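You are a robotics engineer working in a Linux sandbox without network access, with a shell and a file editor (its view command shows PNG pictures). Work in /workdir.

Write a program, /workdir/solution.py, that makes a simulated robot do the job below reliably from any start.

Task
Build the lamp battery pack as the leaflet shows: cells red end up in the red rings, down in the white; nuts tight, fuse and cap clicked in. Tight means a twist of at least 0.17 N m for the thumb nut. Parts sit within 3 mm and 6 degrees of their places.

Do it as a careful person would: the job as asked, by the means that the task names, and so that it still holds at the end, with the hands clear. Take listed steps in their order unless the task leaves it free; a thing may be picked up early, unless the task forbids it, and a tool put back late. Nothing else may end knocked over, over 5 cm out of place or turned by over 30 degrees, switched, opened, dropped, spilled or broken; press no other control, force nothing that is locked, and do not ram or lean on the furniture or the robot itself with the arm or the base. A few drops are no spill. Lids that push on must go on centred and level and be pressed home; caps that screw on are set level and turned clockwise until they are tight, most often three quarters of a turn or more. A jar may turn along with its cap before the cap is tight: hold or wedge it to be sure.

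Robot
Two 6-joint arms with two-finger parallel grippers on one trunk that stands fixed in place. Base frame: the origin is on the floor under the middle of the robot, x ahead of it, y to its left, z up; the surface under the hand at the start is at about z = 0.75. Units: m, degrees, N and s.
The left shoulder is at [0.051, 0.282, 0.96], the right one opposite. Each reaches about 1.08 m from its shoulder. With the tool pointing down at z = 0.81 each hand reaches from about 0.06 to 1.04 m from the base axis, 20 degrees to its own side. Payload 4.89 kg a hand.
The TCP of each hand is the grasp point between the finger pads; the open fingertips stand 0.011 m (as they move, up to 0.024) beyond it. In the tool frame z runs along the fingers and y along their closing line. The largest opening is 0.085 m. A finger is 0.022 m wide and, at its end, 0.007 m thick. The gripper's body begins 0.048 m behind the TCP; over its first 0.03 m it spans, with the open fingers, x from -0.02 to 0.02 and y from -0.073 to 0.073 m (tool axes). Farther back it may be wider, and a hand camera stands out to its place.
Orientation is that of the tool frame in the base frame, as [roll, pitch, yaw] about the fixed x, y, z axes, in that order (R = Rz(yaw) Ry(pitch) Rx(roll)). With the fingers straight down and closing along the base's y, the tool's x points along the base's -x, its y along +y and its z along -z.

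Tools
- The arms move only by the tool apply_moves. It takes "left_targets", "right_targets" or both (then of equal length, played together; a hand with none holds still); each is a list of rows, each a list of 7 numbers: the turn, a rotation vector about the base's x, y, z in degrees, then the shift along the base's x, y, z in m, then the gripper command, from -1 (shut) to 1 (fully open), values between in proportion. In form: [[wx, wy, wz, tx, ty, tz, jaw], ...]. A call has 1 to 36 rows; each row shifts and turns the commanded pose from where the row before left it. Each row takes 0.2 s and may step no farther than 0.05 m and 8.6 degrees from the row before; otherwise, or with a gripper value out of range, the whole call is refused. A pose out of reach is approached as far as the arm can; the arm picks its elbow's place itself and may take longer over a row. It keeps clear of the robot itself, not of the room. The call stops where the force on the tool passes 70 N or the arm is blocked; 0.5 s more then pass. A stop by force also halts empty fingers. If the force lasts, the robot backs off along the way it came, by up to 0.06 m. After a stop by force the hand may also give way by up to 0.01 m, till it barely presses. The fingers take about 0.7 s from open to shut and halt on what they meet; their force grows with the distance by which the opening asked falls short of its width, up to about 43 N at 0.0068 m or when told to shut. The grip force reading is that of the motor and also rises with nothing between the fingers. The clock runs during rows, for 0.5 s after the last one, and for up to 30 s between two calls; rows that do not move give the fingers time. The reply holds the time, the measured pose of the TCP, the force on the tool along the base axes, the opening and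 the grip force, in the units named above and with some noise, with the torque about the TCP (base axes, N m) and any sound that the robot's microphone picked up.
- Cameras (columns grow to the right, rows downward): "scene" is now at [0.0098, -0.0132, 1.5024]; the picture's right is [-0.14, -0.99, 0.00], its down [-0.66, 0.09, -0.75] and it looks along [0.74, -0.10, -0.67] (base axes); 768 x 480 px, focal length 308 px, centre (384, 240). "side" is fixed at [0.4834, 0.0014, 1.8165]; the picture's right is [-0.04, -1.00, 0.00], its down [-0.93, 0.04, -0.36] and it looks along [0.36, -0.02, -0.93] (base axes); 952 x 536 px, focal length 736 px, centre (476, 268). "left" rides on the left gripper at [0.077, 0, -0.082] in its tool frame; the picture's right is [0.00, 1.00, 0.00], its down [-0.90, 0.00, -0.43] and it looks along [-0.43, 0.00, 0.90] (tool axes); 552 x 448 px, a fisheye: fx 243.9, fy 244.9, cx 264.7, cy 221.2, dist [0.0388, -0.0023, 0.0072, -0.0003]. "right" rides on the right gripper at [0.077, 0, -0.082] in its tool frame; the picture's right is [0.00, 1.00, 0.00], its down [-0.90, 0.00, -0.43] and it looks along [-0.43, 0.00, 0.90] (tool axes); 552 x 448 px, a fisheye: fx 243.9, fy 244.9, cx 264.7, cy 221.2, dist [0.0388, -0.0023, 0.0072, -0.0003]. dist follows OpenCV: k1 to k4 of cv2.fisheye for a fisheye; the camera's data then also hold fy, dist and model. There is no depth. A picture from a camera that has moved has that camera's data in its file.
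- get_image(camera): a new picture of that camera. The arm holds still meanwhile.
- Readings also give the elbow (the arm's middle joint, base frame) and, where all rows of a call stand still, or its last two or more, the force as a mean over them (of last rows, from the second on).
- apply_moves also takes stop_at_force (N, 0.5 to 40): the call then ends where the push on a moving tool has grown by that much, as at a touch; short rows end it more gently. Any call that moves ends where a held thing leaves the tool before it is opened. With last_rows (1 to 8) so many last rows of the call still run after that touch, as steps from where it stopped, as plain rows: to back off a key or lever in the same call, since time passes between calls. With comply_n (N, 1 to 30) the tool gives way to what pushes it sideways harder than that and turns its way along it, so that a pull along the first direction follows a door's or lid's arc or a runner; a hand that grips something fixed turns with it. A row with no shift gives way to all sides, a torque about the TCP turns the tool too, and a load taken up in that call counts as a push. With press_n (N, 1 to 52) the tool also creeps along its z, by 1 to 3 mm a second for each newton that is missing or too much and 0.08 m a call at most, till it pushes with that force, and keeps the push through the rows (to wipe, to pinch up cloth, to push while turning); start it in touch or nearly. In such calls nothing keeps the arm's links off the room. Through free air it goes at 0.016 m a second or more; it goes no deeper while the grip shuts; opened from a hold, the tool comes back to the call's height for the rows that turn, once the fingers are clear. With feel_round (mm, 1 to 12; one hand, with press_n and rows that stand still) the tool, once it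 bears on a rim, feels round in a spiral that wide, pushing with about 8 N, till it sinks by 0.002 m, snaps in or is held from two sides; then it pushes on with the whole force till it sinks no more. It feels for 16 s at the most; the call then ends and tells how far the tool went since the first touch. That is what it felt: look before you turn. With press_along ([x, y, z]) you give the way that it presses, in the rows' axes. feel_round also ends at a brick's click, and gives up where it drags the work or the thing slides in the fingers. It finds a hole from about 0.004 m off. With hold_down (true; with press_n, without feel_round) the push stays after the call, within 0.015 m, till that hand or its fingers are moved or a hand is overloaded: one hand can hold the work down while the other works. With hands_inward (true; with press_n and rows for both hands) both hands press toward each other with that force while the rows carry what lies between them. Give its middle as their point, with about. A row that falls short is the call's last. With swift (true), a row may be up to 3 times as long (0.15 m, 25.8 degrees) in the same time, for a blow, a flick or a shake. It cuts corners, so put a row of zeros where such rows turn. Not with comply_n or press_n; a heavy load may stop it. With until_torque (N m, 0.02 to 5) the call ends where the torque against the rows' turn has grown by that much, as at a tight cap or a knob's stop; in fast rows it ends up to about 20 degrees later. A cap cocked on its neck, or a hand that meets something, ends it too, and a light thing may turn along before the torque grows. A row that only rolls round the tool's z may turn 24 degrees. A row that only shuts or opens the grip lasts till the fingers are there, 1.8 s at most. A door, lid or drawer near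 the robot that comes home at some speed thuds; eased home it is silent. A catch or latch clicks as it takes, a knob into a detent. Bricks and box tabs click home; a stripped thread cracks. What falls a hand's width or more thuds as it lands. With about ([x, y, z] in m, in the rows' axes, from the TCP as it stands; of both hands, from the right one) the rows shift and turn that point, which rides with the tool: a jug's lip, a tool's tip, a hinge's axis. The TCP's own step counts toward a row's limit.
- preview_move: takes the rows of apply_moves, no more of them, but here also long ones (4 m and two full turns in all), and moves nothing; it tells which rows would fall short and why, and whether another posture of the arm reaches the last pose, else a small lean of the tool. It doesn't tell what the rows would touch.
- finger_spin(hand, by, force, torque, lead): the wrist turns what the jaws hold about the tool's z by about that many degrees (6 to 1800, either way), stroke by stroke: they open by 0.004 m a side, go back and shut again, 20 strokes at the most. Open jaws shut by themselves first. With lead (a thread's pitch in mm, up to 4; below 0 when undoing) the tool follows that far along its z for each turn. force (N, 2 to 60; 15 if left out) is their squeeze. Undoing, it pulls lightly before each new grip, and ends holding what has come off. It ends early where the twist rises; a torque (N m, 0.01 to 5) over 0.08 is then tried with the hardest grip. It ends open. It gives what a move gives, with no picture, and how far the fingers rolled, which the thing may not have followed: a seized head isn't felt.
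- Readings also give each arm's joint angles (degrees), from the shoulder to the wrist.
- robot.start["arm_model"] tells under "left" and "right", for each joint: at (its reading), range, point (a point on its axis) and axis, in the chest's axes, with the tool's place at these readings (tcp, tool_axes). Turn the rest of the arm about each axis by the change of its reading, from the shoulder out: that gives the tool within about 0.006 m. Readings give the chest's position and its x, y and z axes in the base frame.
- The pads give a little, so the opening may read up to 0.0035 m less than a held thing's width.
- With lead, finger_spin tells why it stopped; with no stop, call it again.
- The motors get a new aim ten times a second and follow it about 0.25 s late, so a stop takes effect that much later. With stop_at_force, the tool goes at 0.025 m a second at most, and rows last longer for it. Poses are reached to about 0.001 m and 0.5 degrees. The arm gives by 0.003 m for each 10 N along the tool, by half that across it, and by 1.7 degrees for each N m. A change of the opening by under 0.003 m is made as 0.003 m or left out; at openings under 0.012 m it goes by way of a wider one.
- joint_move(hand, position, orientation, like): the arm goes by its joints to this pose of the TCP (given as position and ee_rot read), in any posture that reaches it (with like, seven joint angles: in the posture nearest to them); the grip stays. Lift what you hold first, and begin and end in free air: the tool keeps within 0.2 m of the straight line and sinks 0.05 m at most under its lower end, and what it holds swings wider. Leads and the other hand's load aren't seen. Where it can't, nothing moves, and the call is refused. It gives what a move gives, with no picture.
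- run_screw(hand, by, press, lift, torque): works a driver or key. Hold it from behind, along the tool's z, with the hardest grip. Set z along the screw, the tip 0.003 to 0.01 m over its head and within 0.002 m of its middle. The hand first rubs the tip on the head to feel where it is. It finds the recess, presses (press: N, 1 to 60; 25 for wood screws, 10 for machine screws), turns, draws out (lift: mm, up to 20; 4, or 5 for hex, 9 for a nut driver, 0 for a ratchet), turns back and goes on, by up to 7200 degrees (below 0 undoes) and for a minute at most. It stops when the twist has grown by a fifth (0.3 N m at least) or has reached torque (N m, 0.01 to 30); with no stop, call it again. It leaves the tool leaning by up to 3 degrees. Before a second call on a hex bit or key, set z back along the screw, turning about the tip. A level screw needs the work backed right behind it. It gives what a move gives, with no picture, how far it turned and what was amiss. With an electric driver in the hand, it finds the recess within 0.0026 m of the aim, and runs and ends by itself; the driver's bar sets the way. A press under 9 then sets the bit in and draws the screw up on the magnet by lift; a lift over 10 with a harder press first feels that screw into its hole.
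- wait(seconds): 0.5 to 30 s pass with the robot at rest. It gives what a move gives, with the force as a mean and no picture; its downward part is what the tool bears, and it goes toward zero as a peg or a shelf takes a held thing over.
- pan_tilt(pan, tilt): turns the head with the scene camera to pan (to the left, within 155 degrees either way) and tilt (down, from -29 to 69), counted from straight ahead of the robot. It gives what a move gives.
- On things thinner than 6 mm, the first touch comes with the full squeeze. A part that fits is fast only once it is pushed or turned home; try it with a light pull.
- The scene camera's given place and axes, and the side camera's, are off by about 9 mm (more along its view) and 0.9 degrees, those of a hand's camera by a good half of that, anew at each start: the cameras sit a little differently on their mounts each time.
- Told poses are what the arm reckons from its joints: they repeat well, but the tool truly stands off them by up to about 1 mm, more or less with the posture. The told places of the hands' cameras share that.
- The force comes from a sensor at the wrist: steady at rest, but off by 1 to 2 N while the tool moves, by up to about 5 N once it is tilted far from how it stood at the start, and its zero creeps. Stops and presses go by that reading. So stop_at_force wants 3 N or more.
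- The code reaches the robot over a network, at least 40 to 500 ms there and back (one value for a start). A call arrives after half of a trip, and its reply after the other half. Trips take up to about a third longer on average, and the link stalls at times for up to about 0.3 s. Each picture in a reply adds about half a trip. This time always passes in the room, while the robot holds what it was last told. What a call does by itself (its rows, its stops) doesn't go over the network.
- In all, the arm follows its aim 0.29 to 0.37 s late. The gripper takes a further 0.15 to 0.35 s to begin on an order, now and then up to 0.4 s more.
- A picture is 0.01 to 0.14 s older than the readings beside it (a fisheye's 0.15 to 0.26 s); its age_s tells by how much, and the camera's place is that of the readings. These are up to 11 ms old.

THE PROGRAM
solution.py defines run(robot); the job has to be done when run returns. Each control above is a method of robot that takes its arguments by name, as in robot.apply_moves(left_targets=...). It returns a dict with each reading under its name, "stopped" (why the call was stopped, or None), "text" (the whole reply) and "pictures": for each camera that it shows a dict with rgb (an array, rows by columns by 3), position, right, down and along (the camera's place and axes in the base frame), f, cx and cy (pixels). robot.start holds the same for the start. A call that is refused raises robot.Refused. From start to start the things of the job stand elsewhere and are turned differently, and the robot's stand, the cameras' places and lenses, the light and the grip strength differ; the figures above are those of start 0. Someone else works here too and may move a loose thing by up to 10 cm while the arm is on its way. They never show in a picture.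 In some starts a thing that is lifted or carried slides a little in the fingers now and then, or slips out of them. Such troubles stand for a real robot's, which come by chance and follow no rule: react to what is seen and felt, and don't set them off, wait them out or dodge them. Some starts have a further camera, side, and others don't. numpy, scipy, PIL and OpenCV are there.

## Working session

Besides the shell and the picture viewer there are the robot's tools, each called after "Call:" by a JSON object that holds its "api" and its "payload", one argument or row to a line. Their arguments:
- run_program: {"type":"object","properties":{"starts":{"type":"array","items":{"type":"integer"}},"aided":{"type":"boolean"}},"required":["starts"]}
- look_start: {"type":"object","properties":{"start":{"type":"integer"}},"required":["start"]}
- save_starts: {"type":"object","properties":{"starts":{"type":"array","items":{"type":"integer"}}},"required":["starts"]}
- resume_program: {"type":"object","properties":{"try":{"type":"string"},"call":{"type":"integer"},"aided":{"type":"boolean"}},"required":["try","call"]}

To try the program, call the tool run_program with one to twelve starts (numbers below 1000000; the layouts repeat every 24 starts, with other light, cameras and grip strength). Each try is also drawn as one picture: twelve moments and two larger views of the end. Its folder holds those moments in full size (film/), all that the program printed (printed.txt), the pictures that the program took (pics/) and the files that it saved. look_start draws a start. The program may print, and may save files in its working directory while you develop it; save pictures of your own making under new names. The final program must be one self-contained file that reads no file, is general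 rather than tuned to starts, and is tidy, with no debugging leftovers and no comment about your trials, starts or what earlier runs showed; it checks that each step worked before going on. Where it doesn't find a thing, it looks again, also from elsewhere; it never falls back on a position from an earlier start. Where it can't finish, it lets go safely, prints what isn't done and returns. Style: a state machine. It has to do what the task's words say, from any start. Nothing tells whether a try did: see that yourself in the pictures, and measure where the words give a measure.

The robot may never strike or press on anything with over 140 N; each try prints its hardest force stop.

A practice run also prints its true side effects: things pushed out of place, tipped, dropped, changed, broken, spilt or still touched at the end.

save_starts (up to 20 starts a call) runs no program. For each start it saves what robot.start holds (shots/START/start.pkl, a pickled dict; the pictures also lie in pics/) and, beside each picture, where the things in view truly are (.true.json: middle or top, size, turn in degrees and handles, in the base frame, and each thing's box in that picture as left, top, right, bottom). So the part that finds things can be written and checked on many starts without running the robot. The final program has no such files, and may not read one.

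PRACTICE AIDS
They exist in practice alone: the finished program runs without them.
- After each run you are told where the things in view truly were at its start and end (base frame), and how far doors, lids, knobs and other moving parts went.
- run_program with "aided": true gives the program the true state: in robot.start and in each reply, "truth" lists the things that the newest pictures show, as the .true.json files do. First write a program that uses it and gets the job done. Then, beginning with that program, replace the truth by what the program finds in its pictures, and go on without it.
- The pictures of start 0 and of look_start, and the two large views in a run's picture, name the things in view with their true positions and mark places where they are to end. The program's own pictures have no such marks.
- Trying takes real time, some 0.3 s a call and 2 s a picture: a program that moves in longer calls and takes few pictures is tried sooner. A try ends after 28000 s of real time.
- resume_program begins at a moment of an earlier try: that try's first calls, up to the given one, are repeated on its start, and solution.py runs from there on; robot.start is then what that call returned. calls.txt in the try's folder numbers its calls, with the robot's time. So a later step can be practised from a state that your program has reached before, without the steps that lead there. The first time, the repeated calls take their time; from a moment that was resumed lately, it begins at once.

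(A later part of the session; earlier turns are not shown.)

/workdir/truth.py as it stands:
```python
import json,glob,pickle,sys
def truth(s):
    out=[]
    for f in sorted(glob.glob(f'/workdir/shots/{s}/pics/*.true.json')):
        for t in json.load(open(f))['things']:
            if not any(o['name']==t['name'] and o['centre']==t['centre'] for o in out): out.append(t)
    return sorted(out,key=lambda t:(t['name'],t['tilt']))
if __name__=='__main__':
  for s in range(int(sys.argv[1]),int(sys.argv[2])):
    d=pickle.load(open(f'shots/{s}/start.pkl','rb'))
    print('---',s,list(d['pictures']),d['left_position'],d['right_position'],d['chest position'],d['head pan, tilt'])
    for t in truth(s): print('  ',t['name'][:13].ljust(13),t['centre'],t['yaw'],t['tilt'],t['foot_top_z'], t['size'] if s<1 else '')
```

View /tmp/a.png

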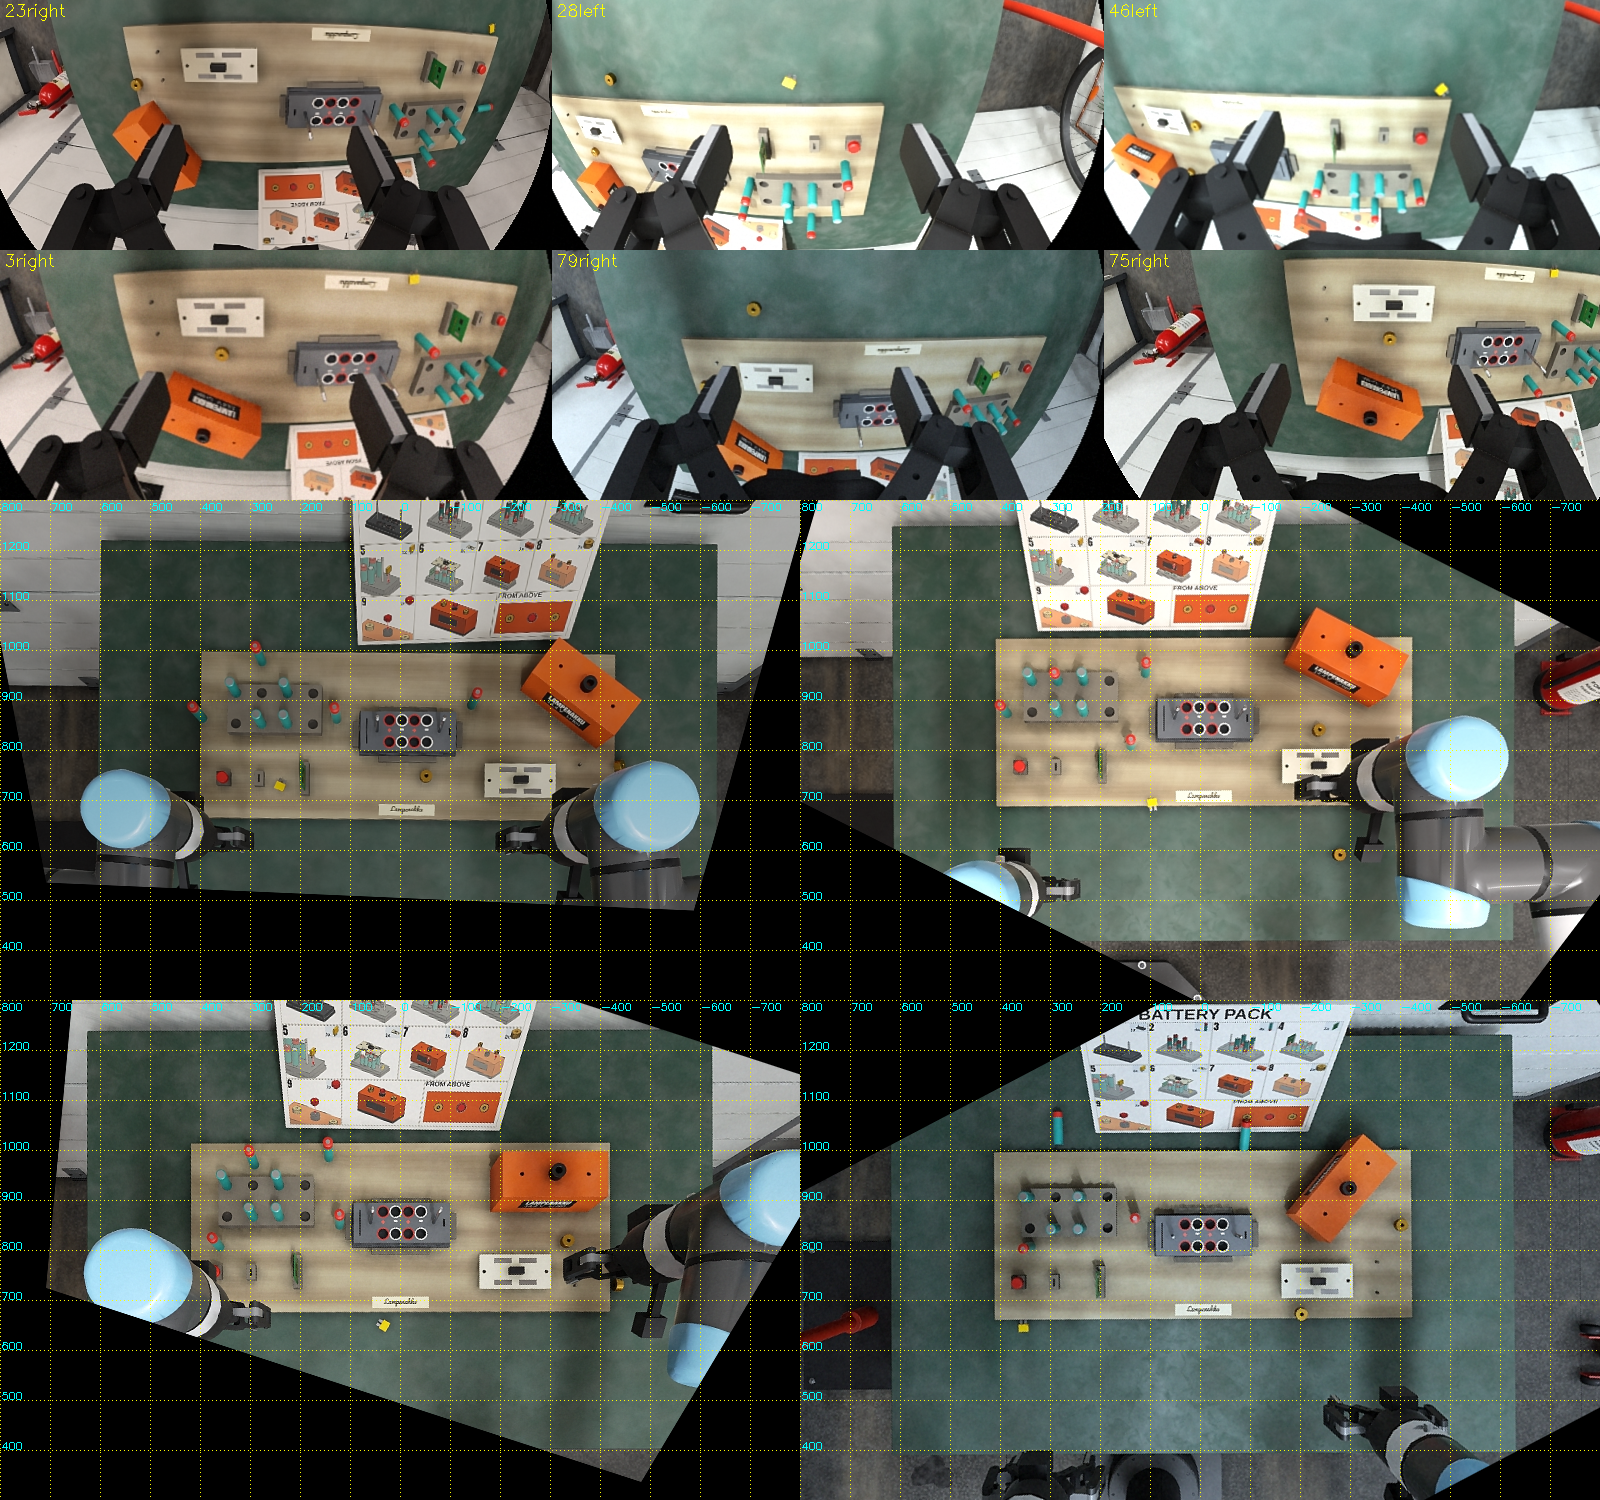

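```bash
cd /workdir
cat > build.sh <<'E'
#!/bin/bash
cd /workdir; cat src/*.py > dev/lib.py; cat src/*.py "$@" > solution.py; python3 -m py_compile solution.py && wc -l solution.py
E
chmod +x build.sh
cat > src/10_geometry.py <<'E'
"""Builds the lamp battery pack with two arms and their hand cameras.

The hand cameras are calibrated on the holder's rings and every loose part is found
in their pictures. A state machine then takes the parts in the leaflet's order: it
plans a transfer (straight to the seat, or by way of a resting place where the part
is stood up or passed to the other hand), picks, checks the grip, places and verifies.
Lengths are in metres, angles in degrees, forces in newtons.
"""
import functools
import itertools
import math
from dataclasses import dataclass, field

import cv2
import numpy as np
from scipy import ndimage
from scipy.optimize import least_squares
from scipy.spatial.transform import Rotation

# --------------------------------------------------------------------------- geometry

MM = 0.001
EX, EY, EZ = np.eye(3)


def unit(v):
    v = np.asarray(v, float)
    return v / (np.linalg.norm(v, axis=-1, keepdims=True) + 1e-12)


def turn(axis, degrees):
    return cv2.Rodrigues(np.asarray(axis, float) * math.radians(degrees))[0]


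def pose(position=(0, 0, 0), rotation=None):
    T = np.eye(4)
    T[:3, 3] = position
    if rotation is not None:
        T[:3, :3] = rotation
    return T


def inverse(T):
    return pose(-T[:3, :3].T @ T[:3, 3], T[:3, :3].T)


def transform(T, points):
    return np.asarray(points, float) @ T[:3, :3].T + T[:3, 3]


def shifted(T, offset):
    return pose(T[:3, 3] + offset, T[:3, :3])


def angle_between(a, b):
    return math.degrees(math.acos(np.clip(unit(a) @ unit(b), -1, 1)))


def heading(v):
    return math.degrees(math.atan2(v[1], v[0]))


def level(degrees):
    """The level unit vector with this heading."""
    return turn(EZ, degrees) @ EX


def swing(a, b):
    """The shortest rotation that takes direction a to direction b."""
    axis = np.cross(a, b)
    if np.linalg.norm(axis) < 1e-9:
        axis = np.cross(a, EX if abs(a[0]) < 0.9 else EY)
    return turn(unit(axis), angle_between(a, b))


def rotation_vector(R):
    return np.degrees(Rotation.from_matrix(R).as_rotvec())


@dataclass
class Solid:
    """A box or an upright cylinder in its own frame T, in one colour."""
    T: np.ndarray
    half: np.ndarray
    round: bool = False
    paint: str = ""

    def moved(self, T):
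        return Solid(T @ self.T, self.half, self.round, self.paint)

    def grown(self, by):
        return Solid(self.T, np.maximum(self.half + by, 1e-6), self.round, self.paint)

    def distance(self, points):
        """Signed distance of points from the surface."""
        q = (points - self.T[:3, 3]) @ self.T[:3, :3]
        if self.round:
            d = np.stack([np.hypot(q[..., 0], q[..., 1]), np.abs(q[..., 2])], -1) - self.half[1:]
        else:
            d = np.abs(q) - self.half
        return np.linalg.norm(np.maximum(d, 0), axis=-1) + np.minimum(d.max(-1), 0)

    def hit(self, origin, rays):
        """How far unit rays from one origin go before they enter; infinite for a miss."""
        o = (origin - self.T[:3, 3]) @ self.T[:3, :3]
        d = rays @ self.T[:3, :3] + 1e-12
        a, b = (-self.half - o) / d, (self.half - o) / d
        near, far = np.minimum(a, b).max(-1), np.maximum(a, b).min(-1)
        if self.round:
            square = d[..., 0] ** 2 + d[..., 1] ** 2
            middle = -(d[..., :2] @ o[:2]) / square
            spread = middle ** 2 - (o[:2] @ o[:2] - self.half[0] ** 2) / square
            root = np.sqrt(np.maximum(spread, 0))
            near, far = np.maximum(near, middle - root), np.minimum(far, middle + root)
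        return np.where((near < far) & (near > 0), near, np.inf)

    def skin(self, spacing):
        """Points spread over the surface."""
        ticks = [np.linspace(-h, h, int(math.ceil(2 * h / spacing)) + 1) for h in self.half]
        if self.round:
            count = max(8, int(2 * math.pi * self.half[0] / spacing))
            rim = [level(a) * self.half[0] for a in np.arange(count) * 360 / count]
            points = np.array([p + z * EZ for z in ticks[2] for p in rim])
        else:
            points = np.array(list(itertools.product(*ticks)))
            points = points[(np.abs(points) >= self.half - 1e-9).any(1)]
        return transform(self.T, points)


def box(x, y, z, paint=""):
    """A box from its three spans in millimetres; a single number is a centred size."""
    spans = np.array([(-s / 2, s / 2) if np.isscalar(s) else sorted(s) for s in (x, y, z)]) * MM
    return Solid(pose(spans.mean(1)), (spans[:, 1] - spans[:, 0]) / 2, False, paint)


def rod(diameter, z, paint="", at=(0, 0)):
    """An upright cylinder, in millimetres."""
    solid = box(diameter, diameter, z, paint).moved(pose((at[0] * MM, at[1] * MM, 0)))
    solid.round = True
    return solid


def clearance(points, solids):
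    """The least distance from any of the points to any of the solids."""
    points = points.reshape(-1, 3)
    low, high = points.min(0), points.max(0)
    middle, radius = (low + high) / 2, np.linalg.norm(high - low) / 2
    least = 0.05
    for solid in solids:
        if solid.distance(middle) - radius < least:
            least = min(least, solid.distance(points).min())
    return least


E
cat > src/20_kit.py <<'E'
# --------------------------------------------------------------------------- the kit
# The jig's frame lies in the middle of the holder's top face: x across the holder,
# y along it towards the circuit board's slot, z up. Sizes here are in millimetres.

TABLE_HEIGHT = 0.75
HOLDER_TOP = 38 * MM
RINGS = [(x, y, y in (36, -12)) for x in (21, -21) for y in (36, 12, -12, -36)]  # x, y, red
STUDS = (60, -60)
FUSE_STAND = (-90, 290, -12)

TABLE = box((-430, 400), 1220, (-80, -38))
BOARD = box(330, 820, (-38, -26))
FIXTURES = [
    TABLE, BOARD,
    box((440, 600), 3000, (-700, 1500)),                      # wall
    box(82, 190, (-26, -14)), box(76.4, 184, (-14, 0)),       # holder
    box(104, 116, (-26, -18)), box(52, 212, (-26, -18)),      # its rails
    box((-2, 92), (168, 352), (-26, -8)),                     # cell tray
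    box((-121, -59), (192, 208), (-26, -10)),                 # circuit board's stand
    box((-104.5, -75.5), (281.5, 298.5), (-26, -12)),         # fuse's stand
    box((-103.5, -76.5), (346.5, 373.5), (-26, -10)),         # cap's stand
    box((-115, -65), (-280, -160), (-26, -16)),               # contact plate's stand
    *(rod(5, (-26, -16), at=(x, -325)) for x in (-70, -120)),  # nut pegs
    *(rod(6, (0, 79), at=(0, y)) for y in STUDS),
]
LEAFLET_LEAN = 50
LEAFLET = box((-2, 0), 420, (0, 297), "paper").moved(pose(rotation=turn(EY, LEAFLET_LEAN)))


@dataclass
class Kind:
    """A sort of part: its shape about its middle, with z up as it is fitted."""
    name: str
    paint: str
    solids: list
    count: int = 1
    round: bool = False

    def __post_init__(self):
        self.skin = np.concatenate([s.skin(6 * MM) for s in self.solids])


CELL = Kind("cell", "teal", [
    rod(18, (-32.4, 22.5), "teal"), rod(18, (22.5, 31.5), "red"),
    rod(8, (31.5, 32.5), "steel"), rod(14.6, (-32.5, -32.4), "steel")], count=8, round=True)
CIRCUIT = Kind("circuit board", "green", [box(48, 1.6, 56, "green")])
FUSE = Kind("fuse", "yellow", [box(19, 6, 13, "yellow"), box(14, 2.4, (-16.5, -6.5))])
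PLATE = Kind("contact plate", "cream", [
    box(66, 138, (-3, 0), "cream"), box(14, 28, (0, 12), "black"),
    *(box(x, y, (0, 0.1), "steel") for x in ((16, 26), (-16, -26)) for y in ((7, 41), (-7, -41)))])
COVER = Kind("cover", "orange", [box(82, 190, 82, "orange"), rod(24, (41, 55), "black")])
NUT = Kind("thumb nut", "brass", [rod(24, 13, "brass")], count=2, round=True)
CAP = Kind("socket cap", "red", [rod(22, 8, "red"), rod(11, (-14, -4), "red")], round=True)
KINDS = (COVER, PLATE, CELL, CIRCUIT, CAP, FUSE, NUT)


@dataclass(eq=False)
class Part:
    kind: Kind
    T: np.ndarray
    seated: bool = False

    @property
    def position(self):
        return self.T[:3, 3]

    @property
    def axis(self):
        return self.T[:3, 2]

    def solids(self):
        return [s.moved(self.T) for s in self.kind.solids]


E
cat > src/30_arm.py <<'E'
# --------------------------------------------------------------------------- the arms

SIDES = {"left": 1, "right": -1}
SHOULDER = np.array([0.06, 0.42, 0.0])   # left arm's base in the chest's frame
UPPER_ARM, FOREARM, WRIST_ASIDE, WRIST_AHEAD, TOOL_LENGTH = 0.425, 0.392, 0.134, 0.1, 0.242
JOINT_LOW = np.array([-165, -90, 12, -60, 25, -171])
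JOINT_HIGH = np.array([165, 108, 158, 265, 155, 171])
FULL_OPENING = 0.085
PAD_HALF_WIDTH = 0.011
FINGERS_DOWN = np.diag([-1.0, 1.0, -1.0])
CAMERA_IN_TOOL = np.array([0.077, 0.0, -0.082])


def tool_rotation(yaw, tilt=0.0):
    """Fingers down, tilted about their closing line towards the heading yaw."""
    return turn(EZ, yaw) @ turn(EY, -tilt) @ FINGERS_DOWN


def fingertip_reach(opening):
    """How far the fingertips stand beyond the TCP."""
    return math.sqrt(0.0575 ** 2 - (opening / 2 - 0.0057) ** 2) - 0.0333


@functools.lru_cache(None)
def gripper_solids(opening_mm):
    """The fingers, and the body behind them, in the tool's frame."""
    half, tip = opening_mm / 2, fingertip_reach(opening_mm * MM) / MM
    fingers, body = [], [box(40, 76, (-110, -48)), box((-55, -20), 34, (-125, -78)), rod(82, (-200, -108))]
    for s in (1, -1):
        fingers += [box(22, (s * half, s * (half + 7)), (tip - 38, tip)),
                    box(15, (s * (half + 7), s * (half + 13)), (tip - 42, tip - 7))]
        body.append(box(28, (s * half, s * (half + 35)), (tip - 58, tip - 41)))
        for width, a, b in ((28, (half + 27, tip - 53), (57, -80)), (39, (half + 7, tip - 58), (13, -88))):
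            start, end = np.array([0, s * a[0], a[1]]), np.array([0, s * b[0], b[1]])
            link = box(width, 17, (0, np.linalg.norm(end - start)))
            body.append(link.moved(pose(start * MM, swing(EZ, unit(end - start)))))
    return fingers, body


@functools.lru_cache(None)
def gripper_points(opening_mm):
    fingers, body = gripper_solids(opening_mm)
    camera = box((40, 102), 36, (-135, -76))
    return (np.concatenate([s.skin(5.5 * MM) for s in fingers]),
            np.concatenate([s.skin(14 * MM) for s in body + [camera]]))


class Kinematics:
    """Closed-form kinematics of one arm, elbow up; the right arm mirrors the left."""

    def __init__(self, side, chest):
        self.mirror = np.array([1.0, SIDES[side], 1.0])
        self.base = np.asarray(chest) * self.mirror + SHOULDER

    def joints(self, T):
        """Joint angles for a tool pose; None where the links don't reach."""
        x, z = T[:3, 0] * self.mirror, T[:3, 2] * self.mirror
        wrist = T[:3, 3] * self.mirror - TOOL_LENGTH * z - self.base
        bearing = math.atan2(wrist[1], wrist[0]) + math.asin(min(1, WRIST_ASIDE / math.hypot(*wrist[:2])))
        ahead = np.array([math.cos(bearing), math.sin(bearing), 0])
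        aside = np.array([-ahead[1], ahead[0], 0])
        axis = unit(np.cross(z, aside))
        end = wrist - WRIST_AHEAD * axis
        r, h = end @ ahead, end[2]
        bend = (r * r + h * h - UPPER_ARM ** 2 - FOREARM ** 2) / (2 * UPPER_ARM * FOREARM)
        if abs(bend) > 1:
            return None
        q3 = math.acos(bend)
        q2 = math.atan2(r, h) - math.atan2(FOREARM * math.sin(q3), UPPER_ARM + FOREARM * bend)
        q4 = q2 + q3 - math.atan2(-axis[2], axis @ ahead)
        return np.degrees([-bearing, q2, q3, q4, math.acos(-z @ aside),
                           math.atan2(np.cross(axis, x) @ z, -axis @ x)])

    def solve(self, T):
        """Joint angles well within their ranges, or None."""
        q = self.joints(T)
        return q if q is not None and (q > JOINT_LOW).all() and (q < JOINT_HIGH).all() else None

    def forward(self, q):
        """The tool's pose, and points along the middle of the forearm and the wrist."""
        ahead, aside = level(-q[0]), level(90 - q[0])
        elbow = self.base + UPPER_ARM * (turn(aside, q[1]) @ EZ)
        end = elbow + FOREARM * (turn(aside, q[1] + q[2]) @ EZ)
        axis = turn(aside, q[1] + q[2] - q[3]) @ ahead
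        knuckle = end - WRIST_ASIDE * aside
        wrist = knuckle + WRIST_AHEAD * axis
        z = turn(axis, q[4]) @ -aside
        x = turn(-z, q[5]) @ -axis
        spine = np.array([(elbow + end) / 2, end, end + 0.03 * aside, (end + knuckle) / 2, knuckle,
                          knuckle - 0.02 * axis, (knuckle + wrist) / 2, wrist, wrist - 0.02 * z]) * self.mirror
        x, z, tcp = x * self.mirror, z * self.mirror, (wrist + TOOL_LENGTH * z) * self.mirror
        return pose(tcp, np.stack([x, np.cross(z, x), z], 1)), spine


E
./build.sh; cat > /tmp/c.py <<'E'
import sys; sys.path.insert(0,'/workdir/dev')
from lib import *
import time
np.set_printoptions(precision=4,suppress=True)
for side in SIDES:
    k=Kinematics(side,[0,0,0.96]); T=pose((0.7,0.1,0.85),tool_rotation(40,25)); t=time.time(); q=k.solve(T); t1=time.time(); print(q, np.abs(k.forward(q)[0]-T).max(),t1-t,time.time()-t1)
print([len(p) for p in gripper_points(30)],[fingertip_reach(w) for w in (0,0.018,0.04,0.085)], [len(k.skin) for k in KINDS])
# fuse: stand -> slot with one hand, closing along x, leaning away from the stud
for y0 in (-0.16,-0.06,0.04):
  for side in SIDES:
    k=Kinematics(side,[0,0,0.96]); out=[]
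    for tilt in (10,20,30,40,45):
        def ok(p,yaw,t,up):
            R=tool_rotation(yaw,t); return all(k.solve(pose(np.array(p)-0.02*R[:,2]+[0,0,u],R)) is not None for u in (0,up))
        st=[ok((0.75,y0+0.29,0.785),yaw,t,0.04) for yaw,t in ((90,tilt),(-90,tilt),(-90,-tilt),(90,-tilt))]
        sl=[ok((0.84,y0-0.08,0.795),90,tilt,0.05),ok((0.84,y0-0.08,0.795),-90,-tilt,0.05)]
        out.append((tilt,int((st[0] or st[1]) and sl[0]),int((st[2] or st[3]) and sl[1])))
    print(y0,side,out)
E
python3 /tmp/c.py
```

```text
322 solution.py
[ 23.139   38.368   90.2219 140.4876 112.1492  60.8021] 9.747758156208874e-14 0.0007352828979492188 0.0009415149688720703
[ 28.2751  45.3188  80.7966 150.6559  85.0733 -10.6527] 8.071321389024888e-14 0.0003483295440673828 0.0007660388946533203
[372, 712] [0.023916780755299398, 0.02410522624291276, 0.022393446652187003, 0.010881557238286654] [2234, 808, 158, 198, 57, 64, 48]
-0.16 left [(10, 0, 0), (20, 0, 0), (30, 0, 0), (40, 0, 0), (45, 0, 0)]
-0.16 right [(10, 1, 1), (20, 1, 1), (30, 1, 1), (40, 1, 1), (45, 1, 1)]
-0.06 left [(10, 0, 0), (20, 0, 0), (30, 0, 0), (40, 0, 0), (45, 0, 0)]
-0.06 right [(10, 0, 0), (20, 1, 1), (30, 1, 1), (40, 1, 1), (45, 1, 1)]
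0.04 left [(10, 0, 0), (20, 0, 0), (30, 0, 0), (40, 0, 0), (45, 0, 0)]
0.04 right [(10, 0, 0), (20, 0, 0), (30, 0, 0), (40, 1, 1), (45, 1, 1)]
```

```bash
cd /workdir && ls && cat build.sh && wc -l src/*.py dev/*.py && cat src/10_geometry.py
```

```text
__pycache__
build.sh
dev
pics
runs
shots
solution.py
src
start0
truth.py
#!/bin/bash
cd /workdir; cat src/*.py > dev/lib.py; cat src/*.py "$@" > solution.py; python3 -m py_compile solution.py && wc -l solution.py
  154 src/10_geometry.py
   74 src/20_kit.py
   94 src/30_arm.py
   51 dev/calib0.py
   23 dev/cam0.py
   62 dev/core0.py
   23 dev/e1.py
   15 dev/e2.py
  322 dev/lib.py
   18 dev/meas.py
   10 dev/mont.py
  846 total
"""Builds the lamp battery pack with two arms and their hand cameras.

The hand cameras are calibrated on the holder's rings and every loose part is found
in their pictures. A state machine then takes the parts in the leaflet's order: it
plans a transfer (straight to the seat, or by way of a resting place where the part
is stood up or passed to the other hand), picks, checks the grip, places and verifies.
Lengths are in metres, angles in degrees, forces in newtons.
"""
import functools
import itertools
import math
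from dataclasses import dataclass, field

import cv2
import numpy as np
from scipy import ndimage
from scipy.optimize import least_squares
from scipy.spatial.transform import Rotation

# --------------------------------------------------------------------------- geometry

MM = 0.001
EX, EY, EZ = np.eye(3)


def unit(v):
    v = np.asarray(v, float)
    return v / (np.linalg.norm(v, axis=-1, keepdims=True) + 1e-12)


def turn(axis, degrees):
    return cv2.Rodrigues(np.asarray(axis, float) * math.radians(degrees))[0]


def pose(position=(0, 0, 0), rotation=None):
    T = np.eye(4)
    T[:3, 3] = position
    if rotation is not None:
        T[:3, :3] = rotation
    return T


def inverse(T):
    return pose(-T[:3, :3].T @ T[:3, 3], T[:3, :3].T)


def transform(T, points):
    return np.asarray(points, float) @ T[:3, :3].T + T[:3, 3]


def shifted(T, offset):
    return pose(T[:3, 3] + offset, T[:3, :3])


def angle_between(a, b):
    return math.degrees(math.acos(np.clip(unit(a) @ unit(b), -1, 1)))


def heading(v):
    return math.degrees(math.atan2(v[1], v[0]))


def level(degrees):
    """The level unit vector with this heading."""
    return turn(EZ, degrees) @ EX


def swing(a, b):
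    """The shortest rotation that takes direction a to direction b."""
    axis = np.cross(a, b)
    if np.linalg.norm(axis) < 1e-9:
        axis = np.cross(a, EX if abs(a[0]) < 0.9 else EY)
    return turn(unit(axis), angle_between(a, b))


def rotation_vector(R):
    return np.degrees(Rotation.from_matrix(R).as_rotvec())


@dataclass
class Solid:
    """A box or an upright cylinder in its own frame T, in one colour."""
    T: np.ndarray
    half: np.ndarray
    round: bool = False
    paint: str = ""

    def moved(self, T):
        return Solid(T @ self.T, self.half, self.round, self.paint)

    def grown(self, by):
        return Solid(self.T, np.maximum(self.half + by, 1e-6), self.round, self.paint)

    def distance(self, points):
        """Signed distance of points from the surface."""
        q = (points - self.T[:3, 3]) @ self.T[:3, :3]
        if self.round:
            d = np.stack([np.hypot(q[..., 0], q[..., 1]), np.abs(q[..., 2])], -1) - self.half[1:]
        else:
            d = np.abs(q) - self.half
        return np.linalg.norm(np.maximum(d, 0), axis=-1) + np.minimum(d.max(-1), 0)

    def hit(self, origin, rays):
        """How far unit rays from one origin go before they enter; infinite for a miss."""
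        o = (origin - self.T[:3, 3]) @ self.T[:3, :3]
        d = rays @ self.T[:3, :3] + 1e-12
        a, b = (-self.half - o) / d, (self.half - o) / d
        near, far = np.minimum(a, b).max(-1), np.maximum(a, b).min(-1)
        if self.round:
            square = d[..., 0] ** 2 + d[..., 1] ** 2
            middle = -(d[..., :2] @ o[:2]) / square
            spread = middle ** 2 - (o[:2] @ o[:2] - self.half[0] ** 2) / square
            root = np.sqrt(np.maximum(spread, 0))
            near, far = np.maximum(near, middle - root), np.minimum(far, middle + root)
        return np.where((near < far) & (near > 0), near, np.inf)

    def skin(self, spacing):
        """Points spread over the surface."""
        ticks = [np.linspace(-h, h, int(math.ceil(2 * h / spacing)) + 1) for h in self.half]
        if self.round:
            count = max(8, int(2 * math.pi * self.half[0] / spacing))
            rim = [level(a) * self.half[0] for a in np.arange(count) * 360 / count]
            points = np.array([p + z * EZ for z in ticks[2] for p in rim])
        else:
            points = np.array(list(itertools.product(*ticks)))
            points = points[(np.abs(points) >= self.half - 1e-9).any(1)]
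        return transform(self.T, points)


def box(x, y, z, paint=""):
    """A box from its three spans in millimetres; a single number is a centred size."""
    spans = np.array([(-s / 2, s / 2) if np.isscalar(s) else sorted(s) for s in (x, y, z)]) * MM
    return Solid(pose(spans.mean(1)), (spans[:, 1] - spans[:, 0]) / 2, False, paint)


def rod(diameter, z, paint="", at=(0, 0)):
    """An upright cylinder, in millimetres."""
    solid = box(diameter, diameter, z, paint).moved(pose((at[0] * MM, at[1] * MM, 0)))
    solid.round = True
    return solid


def clearance(points, solids):
    """The least distance from any of the points to any of the solids."""
    points = points.reshape(-1, 3)
    low, high = points.min(0), points.max(0)
    middle, radius = (low + high) / 2, np.linalg.norm(high - low) / 2
    least = 0.05
    for solid in solids:
        if solid.distance(middle) - radius < least:
            least = min(least, solid.distance(points).min())
    return least
```

```bash
cd /workdir && cat src/20_kit.py src/30_arm.py
```

```text
# --------------------------------------------------------------------------- the kit
# The jig's frame lies in the middle of the holder's top face: x across the holder,
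# y along it towards the circuit board's slot, z up. Sizes here are in millimetres.

TABLE_HEIGHT = 0.75
HOLDER_TOP = 38 * MM
RINGS = [(x, y, y in (36, -12)) for x in (21, -21) for y in (36, 12, -12, -36)]  # x, y, red
STUDS = (60, -60)
FUSE_STAND = (-90, 290, -12)

TABLE = box((-430, 400), 1220, (-80, -38))
BOARD = box(330, 820, (-38, -26))
FIXTURES = [
    TABLE, BOARD,
    box((440, 600), 3000, (-700, 1500)),                      # wall
    box(82, 190, (-26, -14)), box(76.4, 184, (-14, 0)),       # holder
    box(104, 116, (-26, -18)), box(52, 212, (-26, -18)),      # its rails
    box((-2, 92), (168, 352), (-26, -8)),                     # cell tray
    box((-121, -59), (192, 208), (-26, -10)),                 # circuit board's stand
    box((-104.5, -75.5), (281.5, 298.5), (-26, -12)),         # fuse's stand
    box((-103.5, -76.5), (346.5, 373.5), (-26, -10)),         # cap's stand
    box((-115, -65), (-280, -160), (-26, -16)),               # contact plate's stand
    *(rod(5, (-26, -16), at=(x, -325)) for x in (-70, -120)),  # nut pegs
    *(rod(6, (0, 79), at=(0, y)) for y in STUDS),
]
LEAFLET_LEAN = 50
LEAFLET = box((-2, 0), 420, (0, 297), "paper").moved(pose(rotation=turn(EY, LEAFLET_LEAN)))


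@dataclass
class Kind:
    """A sort of part: its shape about its middle, with z up as it is fitted."""
    name: str
    paint: str
    solids: list
    count: int = 1
    round: bool = False

    def __post_init__(self):
        self.skin = np.concatenate([s.skin(6 * MM) for s in self.solids])


CELL = Kind("cell", "teal", [
    rod(18, (-32.4, 22.5), "teal"), rod(18, (22.5, 31.5), "red"),
    rod(8, (31.5, 32.5), "steel"), rod(14.6, (-32.5, -32.4), "steel")], count=8, round=True)
CIRCUIT = Kind("circuit board", "green", [box(48, 1.6, 56, "green")])
FUSE = Kind("fuse", "yellow", [box(19, 6, 13, "yellow"), box(14, 2.4, (-16.5, -6.5))])
PLATE = Kind("contact plate", "cream", [
    box(66, 138, (-3, 0), "cream"), box(14, 28, (0, 12), "black"),
    *(box(x, y, (0, 0.1), "steel") for x in ((16, 26), (-16, -26)) for y in ((7, 41), (-7, -41)))])
COVER = Kind("cover", "orange", [box(82, 190, 82, "orange"), rod(24, (41, 55), "black")])
NUT = Kind("thumb nut", "brass", [rod(24, 13, "brass")], count=2, round=True)
CAP = Kind("socket cap", "red", [rod(22, 8, "red"), rod(11, (-14, -4), "red")], round=True)
KINDS = (COVER, PLATE, CELL, CIRCUIT, CAP, FUSE, NUT)


@dataclass(eq=False)
class Part:
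    kind: Kind
    T: np.ndarray
    seated: bool = False

    @property
    def position(self):
        return self.T[:3, 3]

    @property
    def axis(self):
        return self.T[:3, 2]

    def solids(self):
        return [s.moved(self.T) for s in self.kind.solids]


# --------------------------------------------------------------------------- the arms

SIDES = {"left": 1, "right": -1}
SHOULDER = np.array([0.06, 0.42, 0.0])   # left arm's base in the chest's frame
UPPER_ARM, FOREARM, WRIST_ASIDE, WRIST_AHEAD, TOOL_LENGTH = 0.425, 0.392, 0.134, 0.1, 0.242
JOINT_LOW = np.array([-165, -90, 12, -60, 25, -171])
JOINT_HIGH = np.array([165, 108, 158, 265, 155, 171])
FULL_OPENING = 0.085
PAD_HALF_WIDTH = 0.011
FINGERS_DOWN = np.diag([-1.0, 1.0, -1.0])
CAMERA_IN_TOOL = np.array([0.077, 0.0, -0.082])


def tool_rotation(yaw, tilt=0.0):
    """Fingers down, tilted about their closing line towards the heading yaw."""
    return turn(EZ, yaw) @ turn(EY, -tilt) @ FINGERS_DOWN


def fingertip_reach(opening):
    """How far the fingertips stand beyond the TCP."""
    return math.sqrt(0.0575 ** 2 - (opening / 2 - 0.0057) ** 2) - 0.0333


@functools.lru_cache(None)
def gripper_solids(opening_mm):
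    """The fingers, and the body behind them, in the tool's frame."""
    half, tip = opening_mm / 2, fingertip_reach(opening_mm * MM) / MM
    fingers, body = [], [box(40, 76, (-110, -48)), box((-55, -20), 34, (-125, -78)), rod(82, (-200, -108))]
    for s in (1, -1):
        fingers += [box(22, (s * half, s * (half + 7)), (tip - 38, tip)),
                    box(15, (s * (half + 7), s * (half + 13)), (tip - 42, tip - 7))]
        body.append(box(28, (s * half, s * (half + 35)), (tip - 58, tip - 41)))
        for width, a, b in ((28, (half + 27, tip - 53), (57, -80)), (39, (half + 7, tip - 58), (13, -88))):
            start, end = np.array([0, s * a[0], a[1]]), np.array([0, s * b[0], b[1]])
            link = box(width, 17, (0, np.linalg.norm(end - start)))
            body.append(link.moved(pose(start * MM, swing(EZ, unit(end - start)))))
    return fingers, body


@functools.lru_cache(None)
def gripper_points(opening_mm):
    fingers, body = gripper_solids(opening_mm)
    camera = box((40, 102), 36, (-135, -76))
    return (np.concatenate([s.skin(5.5 * MM) for s in fingers]),
            np.concatenate([s.skin(14 * MM) for s in body + [camera]]))


class Kinematics:
    """Closed-form kinematics of one arm, elbow up; the right arm mirrors the left."""

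    def __init__(self, side, chest):
        self.mirror = np.array([1.0, SIDES[side], 1.0])
        self.base = np.asarray(chest) * self.mirror + SHOULDER

    def joints(self, T):
        """Joint angles for a tool pose; None where the links don't reach."""
        x, z = T[:3, 0] * self.mirror, T[:3, 2] * self.mirror
        wrist = T[:3, 3] * self.mirror - TOOL_LENGTH * z - self.base
        bearing = math.atan2(wrist[1], wrist[0]) + math.asin(min(1, WRIST_ASIDE / math.hypot(*wrist[:2])))
        ahead = np.array([math.cos(bearing), math.sin(bearing), 0])
        aside = np.array([-ahead[1], ahead[0], 0])
        axis = unit(np.cross(z, aside))
        end = wrist - WRIST_AHEAD * axis
        r, h = end @ ahead, end[2]
        bend = (r * r + h * h - UPPER_ARM ** 2 - FOREARM ** 2) / (2 * UPPER_ARM * FOREARM)
        if abs(bend) > 1:
            return None
        q3 = math.acos(bend)
        q2 = math.atan2(r, h) - math.atan2(FOREARM * math.sin(q3), UPPER_ARM + FOREARM * bend)
        q4 = q2 + q3 - math.atan2(-axis[2], axis @ ahead)
        return np.degrees([-bearing, q2, q3, q4, math.acos(-z @ aside),
                           math.atan2(np.cross(axis, x) @ z, -axis @ x)])

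    def solve(self, T):
        """Joint angles well within their ranges, or None."""
        q = self.joints(T)
        return q if q is not None and (q > JOINT_LOW).all() and (q < JOINT_HIGH).all() else None

    def forward(self, q):
        """The tool's pose, and points along the middle of the forearm and the wrist."""
        ahead, aside = level(-q[0]), level(90 - q[0])
        elbow = self.base + UPPER_ARM * (turn(aside, q[1]) @ EZ)
        end = elbow + FOREARM * (turn(aside, q[1] + q[2]) @ EZ)
        axis = turn(aside, q[1] + q[2] - q[3]) @ ahead
        knuckle = end - WRIST_ASIDE * aside
        wrist = knuckle + WRIST_AHEAD * axis
        z = turn(axis, q[4]) @ -aside
        x = turn(-z, q[5]) @ -axis
        spine = np.array([(elbow + end) / 2, end, end + 0.03 * aside, (end + knuckle) / 2, knuckle,
                          knuckle - 0.02 * axis, (knuckle + wrist) / 2, wrist, wrist - 0.02 * z]) * self.mirror
        x, z, tcp = x * self.mirror, z * self.mirror, (wrist + TOOL_LENGTH * z) * self.mirror
        return pose(tcp, np.stack([x, np.cross(z, x), z], 1)), spine
```

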